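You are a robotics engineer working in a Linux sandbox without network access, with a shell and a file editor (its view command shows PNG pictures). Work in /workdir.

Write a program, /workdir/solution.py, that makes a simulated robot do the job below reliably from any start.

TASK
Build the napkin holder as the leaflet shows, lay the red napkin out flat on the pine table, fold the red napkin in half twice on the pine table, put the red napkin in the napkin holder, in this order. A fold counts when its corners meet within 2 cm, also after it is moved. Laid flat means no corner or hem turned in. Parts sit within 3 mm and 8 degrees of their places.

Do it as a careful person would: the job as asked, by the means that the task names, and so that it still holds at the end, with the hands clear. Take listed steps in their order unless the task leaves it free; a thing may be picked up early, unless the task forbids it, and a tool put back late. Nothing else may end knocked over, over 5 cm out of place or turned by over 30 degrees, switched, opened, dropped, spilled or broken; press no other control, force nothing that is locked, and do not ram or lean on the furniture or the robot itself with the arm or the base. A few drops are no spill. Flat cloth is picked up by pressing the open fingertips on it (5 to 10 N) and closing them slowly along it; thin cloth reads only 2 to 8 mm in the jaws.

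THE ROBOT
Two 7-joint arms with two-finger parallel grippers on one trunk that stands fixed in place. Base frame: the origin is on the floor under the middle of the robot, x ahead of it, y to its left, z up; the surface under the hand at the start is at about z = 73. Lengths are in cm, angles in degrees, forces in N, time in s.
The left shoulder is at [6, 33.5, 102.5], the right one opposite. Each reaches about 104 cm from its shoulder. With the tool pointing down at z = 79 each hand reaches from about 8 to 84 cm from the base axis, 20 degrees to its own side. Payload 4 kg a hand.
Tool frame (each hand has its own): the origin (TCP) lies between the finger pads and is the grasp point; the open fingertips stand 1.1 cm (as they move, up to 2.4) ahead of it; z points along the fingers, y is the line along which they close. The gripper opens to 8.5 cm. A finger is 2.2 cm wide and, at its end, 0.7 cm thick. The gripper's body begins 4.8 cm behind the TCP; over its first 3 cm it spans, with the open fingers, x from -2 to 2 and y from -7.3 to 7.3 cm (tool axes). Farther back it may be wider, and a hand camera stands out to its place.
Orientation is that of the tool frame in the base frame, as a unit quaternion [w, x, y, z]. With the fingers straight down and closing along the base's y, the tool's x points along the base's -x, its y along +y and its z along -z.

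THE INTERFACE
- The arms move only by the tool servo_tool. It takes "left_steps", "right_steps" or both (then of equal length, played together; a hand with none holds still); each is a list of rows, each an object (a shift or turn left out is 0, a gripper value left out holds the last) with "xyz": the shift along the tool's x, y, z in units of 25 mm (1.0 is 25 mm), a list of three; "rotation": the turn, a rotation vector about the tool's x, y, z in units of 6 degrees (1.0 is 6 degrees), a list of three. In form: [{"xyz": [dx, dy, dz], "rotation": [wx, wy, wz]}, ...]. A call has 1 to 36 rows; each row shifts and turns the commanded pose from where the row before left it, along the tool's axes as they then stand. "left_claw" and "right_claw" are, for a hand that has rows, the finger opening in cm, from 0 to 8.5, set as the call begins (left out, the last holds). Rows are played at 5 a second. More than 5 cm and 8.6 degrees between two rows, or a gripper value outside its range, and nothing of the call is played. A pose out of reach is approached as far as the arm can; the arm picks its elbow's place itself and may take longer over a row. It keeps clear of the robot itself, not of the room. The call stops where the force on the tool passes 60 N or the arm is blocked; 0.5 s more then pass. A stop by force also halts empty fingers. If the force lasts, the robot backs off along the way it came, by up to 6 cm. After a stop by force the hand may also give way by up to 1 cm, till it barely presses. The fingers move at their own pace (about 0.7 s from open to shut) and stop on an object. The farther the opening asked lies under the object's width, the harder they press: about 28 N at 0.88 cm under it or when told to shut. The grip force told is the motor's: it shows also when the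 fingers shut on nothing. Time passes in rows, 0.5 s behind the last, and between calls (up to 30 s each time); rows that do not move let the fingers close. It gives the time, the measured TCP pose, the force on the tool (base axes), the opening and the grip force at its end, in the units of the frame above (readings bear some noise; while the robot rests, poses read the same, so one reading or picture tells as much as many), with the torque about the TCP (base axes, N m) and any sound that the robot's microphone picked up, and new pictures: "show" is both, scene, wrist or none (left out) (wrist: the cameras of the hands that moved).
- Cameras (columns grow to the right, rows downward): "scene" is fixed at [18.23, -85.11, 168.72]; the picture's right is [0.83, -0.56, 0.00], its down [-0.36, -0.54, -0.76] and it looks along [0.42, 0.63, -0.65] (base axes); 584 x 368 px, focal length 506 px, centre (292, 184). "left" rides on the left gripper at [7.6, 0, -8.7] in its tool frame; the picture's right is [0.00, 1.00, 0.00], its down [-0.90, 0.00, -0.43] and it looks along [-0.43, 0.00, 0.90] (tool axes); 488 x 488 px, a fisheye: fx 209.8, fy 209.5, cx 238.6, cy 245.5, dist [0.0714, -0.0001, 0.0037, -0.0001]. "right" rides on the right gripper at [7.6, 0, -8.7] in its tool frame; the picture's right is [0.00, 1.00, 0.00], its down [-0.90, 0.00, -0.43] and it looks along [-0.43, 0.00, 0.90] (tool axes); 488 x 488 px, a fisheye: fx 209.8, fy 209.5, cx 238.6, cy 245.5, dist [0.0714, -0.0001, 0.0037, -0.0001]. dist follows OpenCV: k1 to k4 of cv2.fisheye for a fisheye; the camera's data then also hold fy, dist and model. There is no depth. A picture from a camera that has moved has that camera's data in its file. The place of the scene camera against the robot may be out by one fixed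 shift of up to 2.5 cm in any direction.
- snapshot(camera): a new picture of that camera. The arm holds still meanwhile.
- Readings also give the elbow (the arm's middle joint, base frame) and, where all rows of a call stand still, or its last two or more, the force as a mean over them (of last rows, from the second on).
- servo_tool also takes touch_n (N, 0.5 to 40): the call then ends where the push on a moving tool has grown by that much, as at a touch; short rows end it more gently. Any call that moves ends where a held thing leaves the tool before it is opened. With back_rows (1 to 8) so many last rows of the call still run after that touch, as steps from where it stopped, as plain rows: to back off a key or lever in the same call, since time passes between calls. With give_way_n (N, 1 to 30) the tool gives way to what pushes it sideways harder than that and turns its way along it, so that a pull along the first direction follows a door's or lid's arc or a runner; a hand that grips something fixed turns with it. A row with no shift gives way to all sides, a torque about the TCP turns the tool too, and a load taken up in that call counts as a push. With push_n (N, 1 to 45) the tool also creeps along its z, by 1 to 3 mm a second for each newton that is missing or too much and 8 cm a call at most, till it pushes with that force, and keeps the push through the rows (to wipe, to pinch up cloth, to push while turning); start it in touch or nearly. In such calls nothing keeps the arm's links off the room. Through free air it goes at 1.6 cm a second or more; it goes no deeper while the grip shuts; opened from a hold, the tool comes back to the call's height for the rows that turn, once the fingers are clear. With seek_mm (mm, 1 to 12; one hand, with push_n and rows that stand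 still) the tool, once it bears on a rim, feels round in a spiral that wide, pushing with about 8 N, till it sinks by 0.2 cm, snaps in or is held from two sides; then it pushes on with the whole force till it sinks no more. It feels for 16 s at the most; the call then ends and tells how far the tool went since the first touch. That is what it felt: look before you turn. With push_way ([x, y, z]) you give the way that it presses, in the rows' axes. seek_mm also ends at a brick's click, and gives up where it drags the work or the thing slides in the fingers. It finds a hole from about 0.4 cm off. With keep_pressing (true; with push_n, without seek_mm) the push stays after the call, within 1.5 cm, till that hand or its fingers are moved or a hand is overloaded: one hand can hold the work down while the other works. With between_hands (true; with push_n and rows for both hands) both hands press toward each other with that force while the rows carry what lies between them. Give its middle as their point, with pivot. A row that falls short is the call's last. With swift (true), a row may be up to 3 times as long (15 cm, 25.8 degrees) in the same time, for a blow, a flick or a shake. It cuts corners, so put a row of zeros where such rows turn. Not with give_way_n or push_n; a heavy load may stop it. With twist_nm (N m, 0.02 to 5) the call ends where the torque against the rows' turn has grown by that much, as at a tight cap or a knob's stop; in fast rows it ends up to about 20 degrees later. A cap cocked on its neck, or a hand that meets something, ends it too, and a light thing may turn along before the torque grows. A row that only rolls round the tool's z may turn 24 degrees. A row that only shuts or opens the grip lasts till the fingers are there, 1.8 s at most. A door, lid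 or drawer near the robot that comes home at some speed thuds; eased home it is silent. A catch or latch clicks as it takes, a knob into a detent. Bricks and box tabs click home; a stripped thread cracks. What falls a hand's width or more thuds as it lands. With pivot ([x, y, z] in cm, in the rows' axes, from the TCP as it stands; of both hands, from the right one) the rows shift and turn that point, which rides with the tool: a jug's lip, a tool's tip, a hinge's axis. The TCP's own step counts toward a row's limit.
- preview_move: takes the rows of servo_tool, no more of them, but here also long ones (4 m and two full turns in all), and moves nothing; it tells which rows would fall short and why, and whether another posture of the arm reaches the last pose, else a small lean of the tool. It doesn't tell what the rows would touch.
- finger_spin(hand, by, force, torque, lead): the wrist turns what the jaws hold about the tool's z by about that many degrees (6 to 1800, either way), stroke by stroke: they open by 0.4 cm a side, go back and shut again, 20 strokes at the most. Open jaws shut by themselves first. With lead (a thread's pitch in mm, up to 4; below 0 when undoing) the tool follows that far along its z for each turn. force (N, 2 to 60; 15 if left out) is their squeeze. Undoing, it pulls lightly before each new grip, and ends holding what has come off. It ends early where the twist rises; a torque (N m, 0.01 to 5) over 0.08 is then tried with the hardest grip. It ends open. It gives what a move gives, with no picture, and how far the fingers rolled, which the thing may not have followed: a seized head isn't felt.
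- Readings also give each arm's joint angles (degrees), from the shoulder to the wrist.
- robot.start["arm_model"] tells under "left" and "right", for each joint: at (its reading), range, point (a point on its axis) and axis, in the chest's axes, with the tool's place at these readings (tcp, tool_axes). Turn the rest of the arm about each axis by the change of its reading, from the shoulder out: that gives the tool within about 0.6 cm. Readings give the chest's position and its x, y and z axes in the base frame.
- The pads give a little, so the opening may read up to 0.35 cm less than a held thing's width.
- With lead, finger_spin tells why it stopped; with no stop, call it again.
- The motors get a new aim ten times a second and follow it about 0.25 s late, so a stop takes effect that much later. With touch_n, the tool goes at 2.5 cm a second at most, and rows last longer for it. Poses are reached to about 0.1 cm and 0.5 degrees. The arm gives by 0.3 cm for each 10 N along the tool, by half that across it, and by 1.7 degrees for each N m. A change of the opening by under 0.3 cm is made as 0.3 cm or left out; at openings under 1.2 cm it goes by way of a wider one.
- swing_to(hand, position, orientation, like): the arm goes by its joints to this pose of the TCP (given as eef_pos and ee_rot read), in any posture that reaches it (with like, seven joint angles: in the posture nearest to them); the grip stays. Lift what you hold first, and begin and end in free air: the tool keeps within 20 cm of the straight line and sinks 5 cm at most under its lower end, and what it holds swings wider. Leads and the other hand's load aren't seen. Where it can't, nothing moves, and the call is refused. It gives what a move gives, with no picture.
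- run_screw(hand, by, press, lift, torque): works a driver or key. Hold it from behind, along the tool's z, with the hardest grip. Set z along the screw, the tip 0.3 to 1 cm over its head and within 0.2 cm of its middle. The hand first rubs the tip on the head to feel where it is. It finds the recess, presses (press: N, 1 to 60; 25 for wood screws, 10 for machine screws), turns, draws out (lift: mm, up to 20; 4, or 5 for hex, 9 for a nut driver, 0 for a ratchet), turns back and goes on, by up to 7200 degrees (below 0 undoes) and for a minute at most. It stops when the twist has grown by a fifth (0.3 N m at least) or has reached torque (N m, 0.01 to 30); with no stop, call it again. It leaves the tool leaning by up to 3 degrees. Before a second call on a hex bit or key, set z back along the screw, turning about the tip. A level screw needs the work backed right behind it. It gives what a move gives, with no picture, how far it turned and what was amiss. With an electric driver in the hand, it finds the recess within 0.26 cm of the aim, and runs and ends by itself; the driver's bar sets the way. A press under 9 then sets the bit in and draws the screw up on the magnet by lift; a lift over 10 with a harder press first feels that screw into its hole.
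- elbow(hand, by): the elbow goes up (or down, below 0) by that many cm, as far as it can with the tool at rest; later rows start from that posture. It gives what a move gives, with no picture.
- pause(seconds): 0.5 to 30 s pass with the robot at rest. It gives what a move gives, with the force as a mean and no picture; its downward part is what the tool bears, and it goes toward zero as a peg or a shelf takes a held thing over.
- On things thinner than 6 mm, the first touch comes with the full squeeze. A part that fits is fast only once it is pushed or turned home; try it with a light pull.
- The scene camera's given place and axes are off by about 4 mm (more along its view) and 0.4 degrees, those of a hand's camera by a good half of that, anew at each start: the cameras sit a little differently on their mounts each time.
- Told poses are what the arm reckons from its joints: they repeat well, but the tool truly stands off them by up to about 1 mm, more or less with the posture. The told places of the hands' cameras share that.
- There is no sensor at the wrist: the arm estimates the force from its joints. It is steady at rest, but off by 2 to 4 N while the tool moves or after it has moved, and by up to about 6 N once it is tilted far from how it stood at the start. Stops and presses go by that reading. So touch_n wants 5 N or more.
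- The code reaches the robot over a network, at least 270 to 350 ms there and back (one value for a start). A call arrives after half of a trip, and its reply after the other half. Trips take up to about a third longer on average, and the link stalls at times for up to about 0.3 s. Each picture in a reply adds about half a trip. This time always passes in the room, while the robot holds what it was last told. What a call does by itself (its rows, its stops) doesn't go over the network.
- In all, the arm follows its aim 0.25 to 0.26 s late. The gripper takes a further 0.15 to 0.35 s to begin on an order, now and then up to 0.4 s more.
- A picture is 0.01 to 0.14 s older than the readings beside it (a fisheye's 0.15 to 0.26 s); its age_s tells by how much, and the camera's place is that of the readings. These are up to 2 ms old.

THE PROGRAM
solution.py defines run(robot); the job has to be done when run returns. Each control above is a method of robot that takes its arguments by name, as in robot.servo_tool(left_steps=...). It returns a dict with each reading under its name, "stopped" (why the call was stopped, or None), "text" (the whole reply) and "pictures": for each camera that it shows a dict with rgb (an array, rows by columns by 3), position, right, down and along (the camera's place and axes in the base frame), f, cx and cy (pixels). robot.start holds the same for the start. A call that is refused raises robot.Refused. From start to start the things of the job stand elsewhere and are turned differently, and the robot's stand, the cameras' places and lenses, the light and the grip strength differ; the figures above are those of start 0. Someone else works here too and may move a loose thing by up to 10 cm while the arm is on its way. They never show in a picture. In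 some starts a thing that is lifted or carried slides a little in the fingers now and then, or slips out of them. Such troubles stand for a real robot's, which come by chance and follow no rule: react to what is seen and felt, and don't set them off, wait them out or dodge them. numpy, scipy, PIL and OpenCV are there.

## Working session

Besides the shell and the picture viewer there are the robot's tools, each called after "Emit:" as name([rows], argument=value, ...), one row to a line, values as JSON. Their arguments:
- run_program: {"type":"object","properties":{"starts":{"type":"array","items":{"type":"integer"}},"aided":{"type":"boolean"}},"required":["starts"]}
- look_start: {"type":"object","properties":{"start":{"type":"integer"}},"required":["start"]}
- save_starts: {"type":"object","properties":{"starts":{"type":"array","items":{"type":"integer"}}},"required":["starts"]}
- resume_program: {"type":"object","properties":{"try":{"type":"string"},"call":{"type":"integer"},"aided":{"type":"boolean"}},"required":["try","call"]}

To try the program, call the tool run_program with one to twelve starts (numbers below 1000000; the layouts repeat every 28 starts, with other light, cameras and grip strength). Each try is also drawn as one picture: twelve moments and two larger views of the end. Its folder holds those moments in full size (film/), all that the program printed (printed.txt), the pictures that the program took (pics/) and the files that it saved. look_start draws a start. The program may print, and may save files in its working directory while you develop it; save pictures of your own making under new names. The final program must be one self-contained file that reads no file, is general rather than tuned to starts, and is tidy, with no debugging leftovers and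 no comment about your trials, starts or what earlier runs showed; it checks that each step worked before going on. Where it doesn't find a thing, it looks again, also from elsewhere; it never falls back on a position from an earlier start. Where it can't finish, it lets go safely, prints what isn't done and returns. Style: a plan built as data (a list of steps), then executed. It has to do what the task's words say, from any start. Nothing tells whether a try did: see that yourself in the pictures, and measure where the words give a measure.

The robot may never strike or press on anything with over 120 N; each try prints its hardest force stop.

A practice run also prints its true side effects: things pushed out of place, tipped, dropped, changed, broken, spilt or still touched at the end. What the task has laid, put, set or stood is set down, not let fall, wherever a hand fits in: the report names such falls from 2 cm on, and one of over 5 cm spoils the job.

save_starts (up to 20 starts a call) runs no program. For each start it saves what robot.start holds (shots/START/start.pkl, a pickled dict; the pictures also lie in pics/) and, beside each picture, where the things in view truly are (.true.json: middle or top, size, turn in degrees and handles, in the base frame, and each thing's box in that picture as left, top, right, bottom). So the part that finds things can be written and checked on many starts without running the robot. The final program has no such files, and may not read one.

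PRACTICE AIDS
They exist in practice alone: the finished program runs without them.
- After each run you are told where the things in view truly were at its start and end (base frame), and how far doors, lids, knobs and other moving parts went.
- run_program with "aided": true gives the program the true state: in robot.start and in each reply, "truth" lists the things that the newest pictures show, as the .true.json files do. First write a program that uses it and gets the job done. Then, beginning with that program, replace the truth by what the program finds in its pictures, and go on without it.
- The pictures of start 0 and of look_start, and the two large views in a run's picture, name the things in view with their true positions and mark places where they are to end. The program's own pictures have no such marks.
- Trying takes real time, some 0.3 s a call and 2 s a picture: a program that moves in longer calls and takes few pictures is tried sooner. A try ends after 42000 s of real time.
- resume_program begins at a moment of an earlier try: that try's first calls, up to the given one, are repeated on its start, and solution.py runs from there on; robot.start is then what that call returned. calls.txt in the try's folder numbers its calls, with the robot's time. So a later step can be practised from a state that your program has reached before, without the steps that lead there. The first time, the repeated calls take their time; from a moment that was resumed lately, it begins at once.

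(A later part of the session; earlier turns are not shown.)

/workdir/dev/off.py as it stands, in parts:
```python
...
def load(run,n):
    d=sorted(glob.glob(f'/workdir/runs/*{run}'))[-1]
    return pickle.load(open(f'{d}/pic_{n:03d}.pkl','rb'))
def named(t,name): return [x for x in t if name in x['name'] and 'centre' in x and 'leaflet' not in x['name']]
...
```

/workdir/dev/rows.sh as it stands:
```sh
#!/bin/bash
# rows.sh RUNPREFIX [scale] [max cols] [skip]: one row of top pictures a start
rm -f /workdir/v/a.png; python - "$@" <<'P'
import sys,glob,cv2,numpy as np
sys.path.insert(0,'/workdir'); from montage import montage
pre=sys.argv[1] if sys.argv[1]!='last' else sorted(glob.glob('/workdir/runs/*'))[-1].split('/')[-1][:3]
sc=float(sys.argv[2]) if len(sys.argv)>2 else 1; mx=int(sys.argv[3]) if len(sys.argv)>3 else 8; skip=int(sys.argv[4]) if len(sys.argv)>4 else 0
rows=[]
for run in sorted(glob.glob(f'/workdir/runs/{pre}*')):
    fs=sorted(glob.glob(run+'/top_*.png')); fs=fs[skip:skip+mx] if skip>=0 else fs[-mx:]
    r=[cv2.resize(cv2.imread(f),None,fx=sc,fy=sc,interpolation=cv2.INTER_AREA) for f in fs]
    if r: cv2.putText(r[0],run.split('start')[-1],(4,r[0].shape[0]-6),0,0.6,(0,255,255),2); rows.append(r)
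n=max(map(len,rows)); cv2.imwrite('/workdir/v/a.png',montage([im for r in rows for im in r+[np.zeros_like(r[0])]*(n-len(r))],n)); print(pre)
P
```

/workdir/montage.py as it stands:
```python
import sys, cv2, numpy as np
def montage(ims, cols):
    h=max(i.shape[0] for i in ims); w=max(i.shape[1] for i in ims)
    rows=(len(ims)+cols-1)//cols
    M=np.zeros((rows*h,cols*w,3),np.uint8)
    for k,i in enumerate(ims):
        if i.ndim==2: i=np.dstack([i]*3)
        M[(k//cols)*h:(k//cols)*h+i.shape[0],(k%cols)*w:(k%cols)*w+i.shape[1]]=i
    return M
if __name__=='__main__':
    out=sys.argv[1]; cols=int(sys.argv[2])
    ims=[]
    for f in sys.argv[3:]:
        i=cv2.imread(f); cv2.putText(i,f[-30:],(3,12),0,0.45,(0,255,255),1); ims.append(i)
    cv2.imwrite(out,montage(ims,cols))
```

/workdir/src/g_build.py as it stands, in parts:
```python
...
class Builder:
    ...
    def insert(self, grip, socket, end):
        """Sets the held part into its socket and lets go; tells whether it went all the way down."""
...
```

```bash
cd /workdir && grep -n "fall\|short\|refus" runs/041_start20/log.txt | head -3 | cut -c1-420; echo; grep "| r" runs/041_start20/log.txt | head -34 | sed -e 's/ w .* j / /' -e 's/ t [0-9.]* real [0-9]*//' -e "s/'//g" -e 's/right_//g' | cut -c1-150; grep -c "swing refused" runs/041*/log.txt; grep -c " swing {'hand': 'right" runs/041*/log.txt
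```

```text
612:493 servo {'right_steps': 14} t 1020.2 real 1901  | r [76.63, -1.87, 86.53] w 3.08 g 41.5 F [-1.4, -0.5, -0.1] j [47, 79, 96, 45, 92, -82, -175] ## right hand out of reach, approached as far as the arm can: row 13 (row 13: joint 7 at its end (1 is at the shoulder); short by 1.7 cm and 0.0 degrees)
613:494 servo {'right_steps': 13, 'touch_n': 8} t 1022.6 real 1906  | r [76.67, -0.67, 83.18] w 3.08 g 40.5 F [0.5, -2.6, 2.1] j [48, 80, 89, 45, 96, -76, -175] ## right hand out of reach, approached as far as the arm can: row 7 (row 7: joint 7 at its end (1 is at the shoulder); short by 0.6 cm and 0.0 degrees)
616:496 servo {'right_steps': 5} t 1025.4 real 1912  | r [76.54, -0.62, 82.76] w 3.08 g 41.1 F [-1.0, -1.6, 0.6] j [48, 81, 91, 46, 94, -77, -175] ## right hand out of reach, approached as far as the arm can: row 2 (row 2: joint 7 at its end (1 is at the shoulder); short by 0.3 cm and 0.0 degrees)

2 servo {steps: 24}  | r [48.01, -34.92, 100.0] [-16, 12, -16, 103, 4, 55, -1]
10 servo {steps: 6}  | r [58.14, -17.44, 96.5] [2, 28, -22, 90, 14, 50, -11]
12 servo {steps: 11}  | r [71.05, -6.91, 91.43] [23, 49, 2, 57, 0, 58, -92]
14 servo {steps: 23}  | r [73.42, -11.92, 91.34] [2, 55, -37, 54, 33, 65, 78]
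16 servo {steps: 15, claw: 8.5}  | r [73.34, -29.5, 91.63] [-4, 46, -15, 64, 14, 56, -8]
18 servo {steps: 5, claw: 8.5}  | r [64.67, -43.06, 91.5] [-18, 36, -12, 84, 10, 46, -7]
20 servo {steps: 6, claw: 8.5}  | r [51.16, -27.71, 91.51] [-7, 21, -18, 111, 12, 35, -10]
22 servo {steps: 3, claw: 8.5}  | r [60.22, -30.86, 85.43] [-18, 36, -24, 104, 16, 24, 7]
24 servo {steps: 3, claw: 8.5}  | r [63.35, -39.22, 85.6] [-29, 41, -28, 95, 16, 31, 18]
26 servo {steps: 4, claw: 3.1}  | r [67.7, -37.81, 81.79] [-24, 48, -25, 88, 17, 30, 15]
27 servo {steps: 7, touch_n: 8}  | r [67.61, -37.82, 78.28] [-23, 51, -24, 89, 18, 26, 16]
28 servo {steps: 5, claw: 0.0}  | r [67.6, -37.83, 78.27] [-23, 51, -24, 89, 18, 26, 16]
29 servo {steps: 5}  | r [67.65, -37.86, 84.36] [-25, 46, -26, 87, 16, 33, 17]
30 servo {steps: 15}  | r [75.62, -9.41, 84.25] [5, 76, -44, 18, 23, 86, 78]
31 servo {steps: 8, touch_n: 8}  | r [75.96, -9.36, 79.97] [5, 80, -43, 18, 23, 83, 79]
32 servo {push_n: 12, push_way: [-0.34, 0.0, 0.94], steps: 4}  | r [76.0, -9.33, 79.87] [5, 80, -43, 20, 23, 82, 79]
33 servo {steps: 2}  | r [75.87, -9.29, 80.32] [5, 79, -43, 19, 23, 83, 79]
35 servo {steps: 5}  | r [81.25, -9.17, 80.9] [2, 74, -41, 33, 26, 61, 78]
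36 servo {steps: 10, touch_n: 15}  | r [81.12, -8.86, 79.32] [4, 79, -42, 23, 24, 69, 82]
37 servo {push_n: 8, push_way: [-0.34, -0.19, 0.92], steps: 3}  | r [81.12, -8.86, 79.32] [4, 79, -42, 22, 24, 69, 82]
38 servo {steps: 4, claw: 1.8}  | r [81.13, -8.86, 79.33] [4, 79, -42, 22, 24, 70, 82]
39 servo {steps: 5}  | r [80.67, -9.78, 86.17] [4, 74, -42, 22, 22, 75, 81]
40 servo {steps: 3, claw: 8.5}  | r [73.41, -14.2, 85.97] [-3, 69, -42, 35, 20, 79, 78]
42 servo {steps: 1, claw: 8.5}  | r [76.27, -14.22, 85.78] [3, 77, -41, 13, 20, 91, 83]
44 servo {steps: 15, claw: 8.5}  | r [79.69, -17.69, 91.6] [5, 60, -24, 37, 22, 71, -7]
46 servo {steps: 4, claw: 8.5}  | r [65.4, -15.27, 91.56] [2, 41, -27, 78, 24, 50, -16]
48 servo {steps: 4, claw: 8.5}  | r [73.73, -3.13, 91.43] [16, 59, -26, 40, 24, 70, -9]
50 servo {steps: 14, claw: 8.5}  | r [71.78, -16.69, 85.41] [-28, 74, -66, 63, 25, 55, 88]
52 servo {steps: 3, claw: 8.5}  | r [80.57, -15.92, 85.48] [-12, 81, -65, 27, 24, 74, 95]
54 servo {steps: 5, claw: 3.1}  | r [80.47, -9.36, 83.11] [-3, 85, -64, 17, 23, 77, 93]
55 servo {steps: 8, touch_n: 8}  | r [81.18, -9.34, 79.44] [-1, 89, -64, 9, 22, 79, 97]
56 servo {steps: 5, claw: 0.0}  | r [81.2, -9.45, 79.51] [-1, 89, -64, 10, 22, 78, 97]
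57 servo {steps: 5}  | r [80.61, -9.33, 85.35] [-3, 84, -63, 14, 21, 79, 93]
58 servo {steps: 4}  | r [75.91, -9.89, 84.35] [-5, 83, -64, 21, 23, 83, 84]
runs/041_start0/log.txt:0
runs/041_start10/log.txt:0
runs/041_start12/log.txt:0
runs/041_start17/log.txt:0
runs/041_start20/log.txt:34
runs/041_start23/log.txt:0
runs/041_start25/log.txt:0
runs/041_start5/log.txt:0
runs/041_start6/log.txt:0
runs/041_start8/log.txt:0
runs/041_start0/log.txt:0
runs/041_start10/log.txt:0
runs/041_start12/log.txt:0
runs/041_start17/log.txt:0
runs/041_start20/log.txt:3
runs/041_start23/log.txt:1
runs/041_start25/log.txt:0
runs/041_start5/log.txt:1
runs/041_start6/log.txt:1
runs/041_start8/log.txt:0
```

```bash
cd /workdir && grep ">> stands" runs/041_start20/log.txt | cut -c7-100 | head -15; grep -B3 -A3 "swing" runs/041_start20/log.txt | grep "| r\|refused" | head -28 | sed -e 's/ w .* j / /' -e 's/ t [0-9.]* real [0-9]*//' -e "s/'//g" -e 's/right_//g' -e 's/position.*like/like/' | cut -c1-150; cat src/e_parts.py
```

```text
stands back [-0.11 -0.02  0.  ] 0.71 10 0.86
stands back [-0.17 -0.03  0.  ] 0.67 12 0.8
stands back [-0.19 -0.01  0.  ] 0.66 12 0.78
stands back [-0.15  0.02  0.  ] 0.71 12 0.91
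stands back [-0.19  0.    0.  ] 0.71 12 0.89
stands back [-0.16 -0.02  0.  ] 0.71 12 0.91
stands back [-0.15  0.06  0.  ] 0.73 11 0.92
stands back [-0.11 -0.03  0.  ] 0.73 11 0.9
stands back [-0.15  0.02  0.  ] 0.74 11 0.93
stands back [-0.16 -0.02  0.  ] 0.72 10 0.85
stands back [-0.08 -0.01  0.  ] 0.75 8 0.85
stands left [-0.01 -0.02  0.  ] 0.84 4 0.9
stands right [0.02 0.13 0.  ] 0.79 3 0.8
506 servo {steps: 16}  | r [77.76, 1.07, 81.91] [46, 81, 88, 43, 91, -76, -176] ## right hand out of reach, approached as far as the arm can: row 1 (r
   >> swing refused it found no way there; nothing moved
507 servo {steps: 15}  | r [77.68, 1.18, 83.19] [45, 80, 88, 43, 91, -76, -175] ## right hand out of reach, approached as far as the arm can: row 1 (r
508 servo {steps: 10}  | r [77.62, 1.27, 84.43] [45, 80, 91, 42, 90, -78, -176] ## right hand out of reach, approached as far as the arm can: row 1 (r
510 servo {steps: 15}  | r [77.44, 1.53, 85.64] [46, 79, 91, 42, 90, -79, -176] ## right hand out of reach, approached as far as the arm can: row 1 (r
   >> swing refused it found no way there; nothing moved
511 servo {steps: 14}  | r [77.43, 1.42, 86.5] [45, 78, 91, 42, 90, -79, -176] ## right hand out of reach, approached as far as the arm can: row 1 (ro
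512 servo {steps: 9}  | r [77.3, 1.59, 87.42] [46, 77, 91, 42, 91, -80, -175] ## right hand out of reach, approached as far as the arm can: row 1 (row
527 servo {steps: 16}  | r [78.12, 1.08, 82.61] [45, 80, 87, 43, 91, -75, -175] ## right hand out of reach, approached as far as the arm can: row 1 (r
   >> swing refused it found no way there; nothing moved
528 servo {steps: 15}  | r [78.04, 1.17, 83.8] [45, 80, 90, 42, 89, -77, -175] ## right hand out of reach, approached as far as the arm can: row 1 (ro
529 servo {steps: 10}  | r [77.9, 1.25, 84.79] [45, 79, 90, 42, 90, -78, -176] ## right hand out of reach, approached as far as the arm can: row 1 (ro
531 servo {steps: 15}  | r [77.72, 1.47, 86.09] [45, 78, 90, 42, 90, -78, -175] ## right hand out of reach, approached as far as the arm can: row 1 (r
   >> swing refused it found no way there; nothing moved
532 servo {steps: 14}  | r [77.67, 1.47, 87.04] [45, 77, 90, 41, 91, -79, -175] ## right hand out of reach, approached as far as the arm can: row 1 (r
533 servo {steps: 8}  | r [55.59, -16.23, 89.46] [64, 68, 99, 103, 101, -86, -118]
561 servo {steps: 16}  | r [77.84, 1.24, 82.05] [45, 79, 83, 43, 96, -73, -176] ## right hand out of reach, approached as far as the arm can: row 1 (r
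   >> swing refused it found no way there; nothing moved
562 servo {steps: 15}  | r [77.67, 1.37, 83.28] [46, 80, 90, 43, 90, -77, -175] ## right hand out of reach, approached as far as the arm can: row 1 (r
563 servo {steps: 10}  | r [77.62, 1.55, 84.59] [45, 79, 90, 42, 90, -78, -175] ## right hand out of reach, approached as far as the arm can: row 1 (r
565 servo {steps: 15}  | r [77.52, 1.72, 85.74] [45, 78, 90, 42, 91, -78, -176] ## right hand out of reach, approached as far as the arm can: row 1 (r
   >> swing refused it found no way there; nothing moved
566 servo {steps: 14}  | r [77.39, 1.85, 86.97] [45, 78, 92, 41, 89, -80, -176] ## right hand out of reach, approached as far as the arm can: row 1 (r
567 servo {steps: 9}  | r [55.61, -16.41, 89.34] [64, 69, 101, 103, 100, -88, -117]
582 servo {steps: 16}  | r [77.14, 0.69, 82.29] [47, 80, 88, 44, 94, -75, -175] ## right hand out of reach, approached as far as the arm can: row 1 (r
   >> swing refused it found no way there; nothing moved
583 servo {steps: 14}  | r [77.02, 0.84, 83.63] [47, 79, 88, 43, 95, -76, -176] ## right hand out of reach, approached as far as the arm can: row 1 (r
584 servo {steps: 9}  | r [76.95, 0.95, 84.88] [47, 78, 88, 43, 95, -77, -175] ## right hand out of reach, approached as far as the arm can: row 1 (ro


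# ---------------------------------------------------------------- finding fences and trees

SUPPORTS = (TABLE_Z, 74.2, HOLDER_TOP)
LEVEL_WAYS = np.eye(6)[[0, 1, 5]]


def block(x, y, z):
    return np.array(list(itertools.product(x, y, z)), float)


def frustum(*levels):
    return np.array([at(radius * toward(angle), z) for z, radius in levels for angle in range(0, 360, 20)])


@dataclass(eq=False)
class Shape:
    """A part as convex pieces (corners, whether it has the part's colour), z up from the middle of its foot."""
    name: str
    colour: str
    pieces: list
    rests: list
    doubt: float

    @cached_property
    def corners(self):
        return np.concatenate([corners for corners, _ in self.pieces])

    @cached_property
    def body(self):
        """Points spread through the coloured pieces."""
        random = np.random.default_rng(0)
        return np.concatenate([random.dirichlet(np.full(len(corners), 0.4), 80 // len(self.pieces)) @ corners
                               for corners, coloured in self.pieces if coloured])


FENCE = Shape("fence", "white",
              [(block((x, x + 2.5), (-0.7, 0.7), (0, 1)), True) for x in (-5, -2.5, 0, 2.5)]
              + [(block((x, x + 4.5), (-0.2, 0.2), (2.6, 3.15)), True) for x in (-4.5, 0)]
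              + [(np.r_[block((x - 0.43, x + 0.43), (-0.35, 0.35), (1, 3.65)), block([x], (-0.35, 0.35), [4.2])], True)
                 for x in np.arange(-4.5, 5, 1.5)],
              rests=[(0, range(0, 180, 10)), (97, range(0, 360, 15))], doubt=0.025)
TREE = Shape("tree", "green",
             [(frustum((0, 1.2), (2.2, 1.2)), False), (frustum((2.2, 1.6), (3.5, 0.98)), True),
              (frustum((3.5, 1.27), (4.7, 0.66)), True), (frustum((4.7, 0.93), (5.8, 0.32)), True),
              (frustum((5.8, 0.32), (6.4, 0.02)), False)],
             rests=[(0, [0]), (104, range(0, 360, 30))], doubt=0.08)


@dataclass(eq=False)
class Part:
    shape: Shape
    foot: np.ndarray
    axes: np.ndarray
    match: float = 0.0

    def points(self, local):
        return np.asarray(local) @ self.axes.T + self.foot

    @property
    def middle(self):
        return self.points(self.shape.body.mean(0))

    @property
    def bottom(self):
        return self.points(self.shape.corners)[:, 2].min()

    @property
    def tilt(self):
        return float(np.degrees(np.arccos(np.clip(self.axes[2, 2], -1, 1))))

    def spun(self, angle):
        """The same part with its own axes turned about its z."""
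        return Part(self.shape, self.foot, self.axes @ turn(UP, angle), self.match)

    def moved(self, shift, spin=np.zeros(3)):
        """The part shifted, and turned about its middle by a rotation vector."""
        R = rotation(spin)
        return Part(self.shape, self.middle + shift + R @ (self.foot - self.middle), R @ self.axes)


def resting(shape, tilt, yaw, middle, support):
    part = Part(shape, np.zeros(3), turn(UP, yaw) @ turn((1, 0, 0), tilt))
    return part.moved(at(np.asarray(middle)[:2] - part.middle[:2], support - part.bottom))


def silhouette(view, part, corner, size):
    """The part's coloured area as the camera would see it, in a window of the picture."""
    canvas = np.zeros(size[::-1] * 3, np.uint8)
    corners = part.points(part.shape.corners)
    pixels = np.rint(((view.project(corners) - corner) * 3 + 1) * 16).astype(np.int32)
    ends = np.cumsum([len(piece) for piece, _ in part.shape.pieces])
    pieces = zip(np.split(pixels, ends), np.split(corners, ends), part.shape.pieces)
    for outline, _, (_, coloured) in sorted(pieces, key=lambda piece: -norm(piece[1].mean(0) - view.origin)):
        cv2.fillConvexPoly(canvas, cv2.convexHull(outline), 255 * coloured, shift=4)
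    return cv2.resize(canvas, size, interpolation=cv2.INTER_AREA).astype(np.float32) / 255


def hide(view, parts):
    """A copy of the view that isn't trusted where these parts show."""
    size, view = np.array(view.clear.shape[::-1]), copy.copy(view)
    for part in parts:
        view.clear = view.clear * (cv2.dilate(silhouette(view, part, np.zeros(2), size), disc(4)) < 0.5)
    return view


class Window:
    """The piece of a picture round a part, without what other parts explain."""

    def __init__(self, view, part, others):
        pixels = view.project(part.points(part.shape.corners))
        limit = np.array(view.rgb.shape[1::-1])
        self.view, self.corner = view, np.clip(pixels.min(0) - 14, 0, limit - 4).astype(int)
        self.size = np.clip(pixels.max(0) + 14, self.corner + 4, limit).astype(int) - self.corner
        crop = np.s_[self.corner[1]:self.corner[1] + self.size[1], self.corner[0]:self.corner[0] + self.size[0]]
        self.seen, self.weight = getattr(view, part.shape.colour)[crop], view.clear[crop].copy()
        for other in others:
            if norm(other.middle - part.middle) < 15:
                self.weight *= 1 - cv2.dilate(self.draw(other), disc(1))

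    def draw(self, part):
        return silhouette(self.view, part, self.corner, self.size)

    def misses(self, part, blur):
        return cv2.GaussianBlur((self.draw(part) - self.seen) * self.weight, (0, 0), blur).ravel()

    def overlap(self, part):
        """The area that drawing and picture share, and that either covers, close round the part."""
        drawn = self.draw(part)
        near = cv2.dilate(drawn, disc(5)) * self.weight
        return np.array([np.sum(np.minimum(drawn, self.seen) * near), np.sum(np.maximum(drawn, self.seen) * near)])


def fit_part(views, part, others=(), ways=np.eye(6), blurs=(4.0, 2.0, 1.0)):
    """Shifts and turns a part, along `ways` only, till its outline matches the pictures."""
    nudges = np.asarray(ways) * (0.1, 0.1, 0.1, 2, 2, 2)
    for blur in blurs:
        windows = [Window(view, part, others) for view in views]

        def misses(candidate):
            return np.concatenate([window.misses(candidate, blur) for window in windows])

        for _ in range(5):
            now = misses(part)
            slopes = np.array([misses(part.moved(nudge[:3], nudge[3:])) - now for nudge in nudges])
            step = np.linalg.solve(slopes @ slopes.T + np.eye(len(nudges)) * 0.2 / blur, -slopes @ now)
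            trials = [part.moved(*np.split(step @ nudges * scale, 2)) for scale in (1.0, 2.0)]
            costs = [np.sum(misses(trial) ** 2) for trial in trials]
            if min(costs) > 0.998 * np.sum(now ** 2):
                break
            part = trials[int(np.argmin(costs))]
    shared, covered = np.transpose([Window(view, part, others).overlap(part) for view in views])
    seen_twice = min(1.0, 0.6 + 2.5 * np.sort(np.r_[0, shared])[-2] / (shared.max() + 1))
    return Part(part.shape, part.foot, part.axes, float(seen_twice * shared.sum() / (covered.sum() + 30)))


def guesses(views, shape, grid, allowed):
    """Resting poses at which the part's colour fills its body in all pictures, best first."""
    levels, rim = np.arange(TABLE_Z + 0.3, 82.0, 0.6), 24
    volume = []
    for z in levels:
        points = grid.points(z)
        seen, clear = ([view.sample(getattr(view, key), points) for view in views] for key in (shape.colour, "clear"))
        least = np.min(np.where(np.array(clear) > 0.5, seen, 1.0), 0) * np.minimum(np.sum(clear, 0) / 2, 1)
        volume.append(np.pad(least.astype(np.float32), rim))

    def mean_at(points):
        cells = np.rint(np.c_[(points[:, 2] - levels[0]) / 0.6, points[:, :2] / grid.cell + rim]).astype(int)
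        return sum(volume[k][i:i + grid.shape[0], j:j + grid.shape[1]] for k, i, j in cells) / len(cells)

    found = []
    for tilt, yaws in shape.rests:
        scores, poses = [], list(itertools.product(yaws, SUPPORTS))
        for yaw, support in poses:
            body = resting(shape, tilt, 0, (0, 0), support).points(shape.body)
            half = np.abs(body[:, :2]).max(0) + 1.1
            ring = [at(half * toward(a)[:2] / np.abs(toward(a)).max(), body[:, 2].mean()) for a in range(0, 360, 12)]
            scores.append(mean_at(body @ turn(UP, yaw).T) - 0.8 * mean_at(ring @ turn(UP, yaw).T))
        best, which = np.max(scores, 0) * allowed, np.argmax(scores, 0)
        for cell in np.argwhere((best == ndimage.maximum_filter(best, 7)) & (best > 0.12)):
            yaw, support = poses[which[tuple(cell)]]
            found.append((best[tuple(cell)], resting(shape, tilt, yaw, grid.xy(cell), support)))
    return [part for _, part in sorted(found, key=lambda item: -item[0])]


def settle(views, part, others=(), supports=SUPPORTS):
    """The best fit near a part's pose: at rest on a level surface, unless a free pose matches clearly better."""
    shape = part.shape

    def level_fit(tilt, yaw, support):
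        return fit_part(views, resting(shape, tilt, yaw, part.middle, support), others, LEVEL_WAYS)

    lying = shape.rests[1][0]
    yaw = heading(part.axes[:, 2]) + 90 if part.tilt > 45 else heading(part.axes[:, 0])
    fits = [level_fit(lying if part.tilt > 45 else 0, yaw, support) for support in supports]
    if max(fit.match for fit in fits) < 0.8:
        turns = (0, 180) if shape is FENCE else (0, 120, 240)
        poses = [(0, yaw)] + [(lying, yaw + more) for more in turns]
        fits += [level_fit(*pose, support) for pose in poses for support in supports]
    level = max(fits, key=lambda fit: fit.match)
    free = fit_part(views, level, others, blurs=(2.0, 1.0))
    tipped = abs(free.tilt - level.tilt) > 3 and TABLE_Z - 0.6 < free.bottom < HOLDER_TOP + 0.6
    return free if tipped and free.match > level.match + shape.doubt else level


def find_parts(views, shape, grid, allowed, known=()):
    """The parts of that shape which the pictures show within the allowed cells, the clearest first."""
    starts = guesses(views, shape, grid, allowed)[:14]
    fits = [fit_part(views, start, known, LEVEL_WAYS, (2.5, 1.2)) for start in starts]
    parts = []
    for fit in sorted(fits, key=lambda fit: -fit.match):
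        others = [*parts, *known]
        if fit.match > 0.35 and all(norm(fit.middle - other.middle) > 1.6 for other in others):
            fit = settle(views, fit, others)
            if fit.match > 0.5:
                parts.append(fit)
    return sorted(parts, key=lambda part: -part.match)
```

```bash
cd /workdir && python - <<'E'
exec(open('/workdir/dev/off.py').read())
import re
for run in sorted(glob.glob('runs/041*')+glob.glob('runs/021*')):
    n=0; out=[]; plan=None
    for l in open(run+'/log.txt'):
        if l[0].isdigit(): n=int(l.split()[0])
        if '>> back lean' in l: plan=l.split()[3:]
        if '>> stands back [' in l and plan:
            try: t=pickle.load(open(f'{run}/pic_{n:03d}.pkl','rb'))[1]
            except: continue
            if not t: continue
            f=[x for x in named(t,'fence') if 74.8<x['foot_top_z'][0]<75.5]; f=max(f,key=lambda x:x['centre'][0]) if f else None
            out.append((plan[0],plan[-1],l.split()[-2],f and f['tilt'])); plan=None
    print(run,out)
E
grep "| r" runs/041_start20/log.txt | awk 'NR%14==0' | head -30 | sed -e 's/ w .* j / /' -e 's/ t [0-9.]* real [0-9]*//' -e 's/{.*}//' | cut -c1-100
```

```text
runs/021_start0 []
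runs/021_start10 [('40', '-2', '4', 0)]
runs/021_start13 [('40', '-9', '11', 8), ('40', '-8', '4', 0)]
runs/021_start19 [('40', '-8', '4', 0)]
runs/021_start2 [('30', '0', '2', 0)]
runs/021_start26 [('30', '0', '4', 0)]
runs/021_start3 [('40', '0', '2', 0)]
runs/021_start7 [('10', '0', '3', 0)]
runs/021_start8 [('30', '-1', '4', 0)]
runs/021_start9 [('20', '0', '2', 0)]
runs/041_start0 [('40', '-3', '4', 0)]
runs/041_start10 [('40', '-2', '4', 0)]
runs/041_start12 [('30', '0', '3', 0)]
runs/041_start17 [('40', '-1', '5', 0)]
runs/041_start20 [('20', '-11', '10', 11), ('40', '-12', '12', 12), ('40', '-12', '12', 12), ('10', '-12', '12', 12), ('10', '-12', '12', 12), ('10', '-12', '12', 12), ('10', '-11', '11', 11), ('10', '-11', '11', 11), ('10', '-11', '11', 10), ('20', '-10', '10', 10), ('30', '-9', '8', 9)]
runs/041_start23 [('30', '0', '2', 0)]
runs/041_start25 [('30', '0', '2', 0)]
runs/041_start5 [('10', '0', '2', 0)]
runs/041_start6 [('40', '-2', '3', 0)]
runs/041_start8 [('30', '-1', '3', 0)]
30 servo   | r [75.62, -9.41, 84.25] [5, 76, -44, 18, 23, 86, 78]
50 servo   | r [71.78, -16.69, 85.41] [-28, 74, -66, 63, 25, 55, 88]
67 servo   | r [80.68, -10.87, 86.04] [-6, 81, -63, 22, 22, 75, 92]
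88 servo   | r [75.88, -9.69, 80.16] [-7, 87, -72, 24, 32, 79, 84]
110 servo   | r [80.74, -8.44, 83.39] [4, 76, -58, 30, 50, 70, 69]
125 servo   | r [75.88, -8.92, 80.69] [12, 82, -53, 10, 42, 90, 75]
147 servo   | r [80.85, -8.87, 83.54] [5, 76, -56, 28, 47, 72, 70]
163 servo   | r [75.25, -13.49, 86.57] [6, 75, -51, 17, 39, 92, 75]
184 servo   | r [80.85, -8.88, 81.49] [6, 75, -50, 31, 47, 68, 66]
200 servo   | r [75.28, -13.35, 86.51] [6, 74, -48, 18, 36, 91, 75]
221 servo   | r [80.77, -9.09, 81.41] [6, 74, -47, 33, 45, 66, 66]
242 servo   | r [80.52, -8.69, 79.79] [5, 78, -53, 29, 46, 69, 69]
260 servo   | r [65.11, -15.63, 91.52] [-7, 45, -45, 79, 40, 55, -27]
279 servo   | r [80.53, -8.79, 79.86] [7, 79, -53, 23, 46, 73, 71]
300 servo  stopped in row 4 (right hand): the held thing left the tool; the commanded pose is now th
322 servo   | r [47.86, -35.08, 99.88] [-53, 24, -68, 103, 27, 60, -23]
345 servo   | r [80.49, -8.89, 79.28] [1, 82, -67, 25, 49, 72, 76]
366 servo   | r [74.56, -9.14, 84.72] [9, 78, -64, 16, 53, 92, 71]
394 servo   | r [57.21, -11.85, 86.81] [8, 45, -42, 91, 58, 59, -102]
415 servo   | r [66.14, -6.46, 79.82] [19, 58, -32, 77, 70, 58, -108]
430 servo   | r [75.09, -9.5, 80.05] [-4, 84, -75, 28, 45, 80, 76]
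449 servo   | r [69.35, -4.19, 84.13] [13, 62, -36, 52, 39, 67, -38]
468 servo   | r [85.94, -38.35, 78.1] [10, 84, 1, 15, 40, 74, -98]
485 servo   | r [66.14, -36.76, 85.47] [23, 44, 44, 94, 129, -40, -142]
502 servo   | r [77.85, 0.87, 81.64] [45, 81, 88, 43, 90, -76, -176] ## right hand out of reach, app
520 servo   | r [79.51, 1.27, 81.31] [41, 79, 79, 40, 92, -72, -176] ## right hand out of reach, app
537 servo   | r [65.69, -14.15, 80.78] [57, 78, 90, 91, 87, -77, -129]
554 servo   | r [79.33, 1.57, 80.48] [41, 80, 79, 41, 91, -72, -175] ## right hand out of reach, app
571 servo   | r [76.19, -0.62, 84.45] [48, 79, 91, 46, 95, -78, -175]
588 servo   | r [55.6, -16.44, 89.49] [64, 64, 96, 103, 103, -82, -118]
```

```bash
cd /workdir && grep -B1 " swing {" runs/041_start{20,6,10}/log.txt -h | grep -v "like': \[-24" | grep "| [rl]" | grep -B1 swing | sed -e 's/ w .* j / /' -e 's/ real [0-9]*//' -e 's/{.*}//' | cut -c1-120 | head -24; grep ">>" runs/041_start10/log.txt | awk '/END/{f=1} f' | grep -v "lies" | cut -c7-150 | head -60; dev/rows.sh 041_start10 0.5 40 10; python - <<'E'
import glob,cv2,sys,numpy as np
sys.path.insert(0,'/workdir'); from montage import montage
ims=[]
for r,a in (('10',11),('6',11)):
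    fs=sorted(glob.glob(f'/workdir/runs/041_start{r}/top_*.png')); fs=[f for f in fs if 448<int(f[-7:-4])<800]
    x=[cv2.resize(cv2.imread(f),None,fx=.5,fy=.5,interpolation=cv2.INTER_AREA) for f in fs]; ims+=x+[np.zeros_like(x[0])]*(-len(x)%9)
cv2.imwrite('/workdir/v/a.png',montage(ims,9))
E
```

```text
705 servo  t 1345.8  | r [48.02, -34.99, 99.94] [51, 54, 112, 105, 121, -94, -117]
706 swing  t 1356.9  | r [47.99, -35.03, 100.02] [-3, 11, 0, 104, -1, 55, 4]
898 servo  t 1672.6  | r [48.0, -34.97, 99.85] [53, 49, 107, 106, 125, -87, -120]
899 swing  t 1693.9  | r [48.09, -34.96, 100.05] [-3, 11, 0, 104, -1, 55, 3]
1075 servo  t 1991.9  | r [76.13, 0.98, 90.37] [47, 74, 90, 42, 96, -81, -176] ## right hand out of reach, approached as
1076 swing  t 2002.7  | r [48.01, -35.0, 100.04] [-5, 11, -2, 104, 0, 55, 3]
267 servo  t 555.3  | r [48.12, -35.06, 100.0] [-55, 28, -75, 102, -146, -63, 151]
268 swing  t 566.5  | r [48.02, -34.99, 99.96] [-5, 11, -2, 104, 0, 55, 3]
END 451 max 6.2 at -5.2 5.2 : 4.0 -0.5 3.0 | -2.0 0.2 4.1 | -1.8 0.8 4.2 | -0.1 -0.4 3.5 top 78.3 w [8.51, 3.47]
STEP lay the napkin out flat
look 453 0.26 top 78.3 err [12.9, 13.2, 33.4, 35.9] box [17.1 18.7 16.7 15.3] [0.5 0.6 1.  0.4] short 12.3
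pinched [0.24]
look 465 0.25 top 75.9 err [33.7, 8.9, 8.9, 37.6] box [15.  16.1 15.1 14.9] [0.7 1.2 0.8 0.9] short 12.5
pinched [0.16]
look 477 0.38 top 76.5 err [28.7, 20.1, 4.1, 4.2] box [27.9 15.5 23.3 21.3] [4.1 1.  1.6 0.8] short 13.2
pinched [0.24, 0.32]
STOP stopped in row 6 (left hand): the force on the tool changed  [-16.  37.  33.   0.]
look 495 0.39 top 76.0 err [2.8, 20.4, 32.2, 2.8] box [17.5 18.9 28.5 21.3] [1.4 1.2 1.3 3.1] short 14.4
pinched [0.19, 0.24]
look 512 0.47 top 76.1 err [34.0, 11.8, 2.7, 2.6] box [22.  32.9 27.9 17.4] [1.6 6.5 1.  0.7] short 17.2
pinched [0.32, 0.29]
STOP stopped in row 5 (right hand): the force on the tool changed [-16.  37.  33.   0.]
look 530 0.51 top 76.3 err [28.9, 10.1, 4.0, 3.9] box [11.1 24.8 26.7 32. ] [0.4 1.  0.9 1.2] short 12.9
pinched [0.03]
look 540 0.52 top 75.9 err [29.7, 9.4, 4.0, 4.0] box [12.8 24.3 25.6 32. ] [0.4 1.9 1.3 0.9] short 12.8
pinched [0.67, 0.24]
look 558 0.5 top 76.6 err [31.0, 9.6, 3.5, 3.5] box [ 9.  25.8 28.  33.2] [1.3 1.8 1.9 1.2] short 13.9
pinched [0.35, 0.19]
look 576 0.56 top 76.1 err [25.9, 7.5, 5.3, 5.3] box [13.7 26.6 25.2 31.7] [0.5 1.  1.1 1.8] short 11.8
pinched [0.24, 0.24]
look 594 0.44 top 76.0 err [28.8, 8.9, 6.7, 6.7] box [ 9.3 25.3 21.5 33.6] [1.5 1.3 0.7 1.5] short 11.9
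pinched [0.32, 0.24]
look 612 0.48 top 76.3 err [15.3, 9.0, 4.6, 4.6] box [14.3 32.1 26.  25.9] [3.  6.2 1.1 2.3] short 15.3
pinched [0.35, 0.24]
STEP lay the napkin out flat
STEP lay the napkin out flat
041_start10
```

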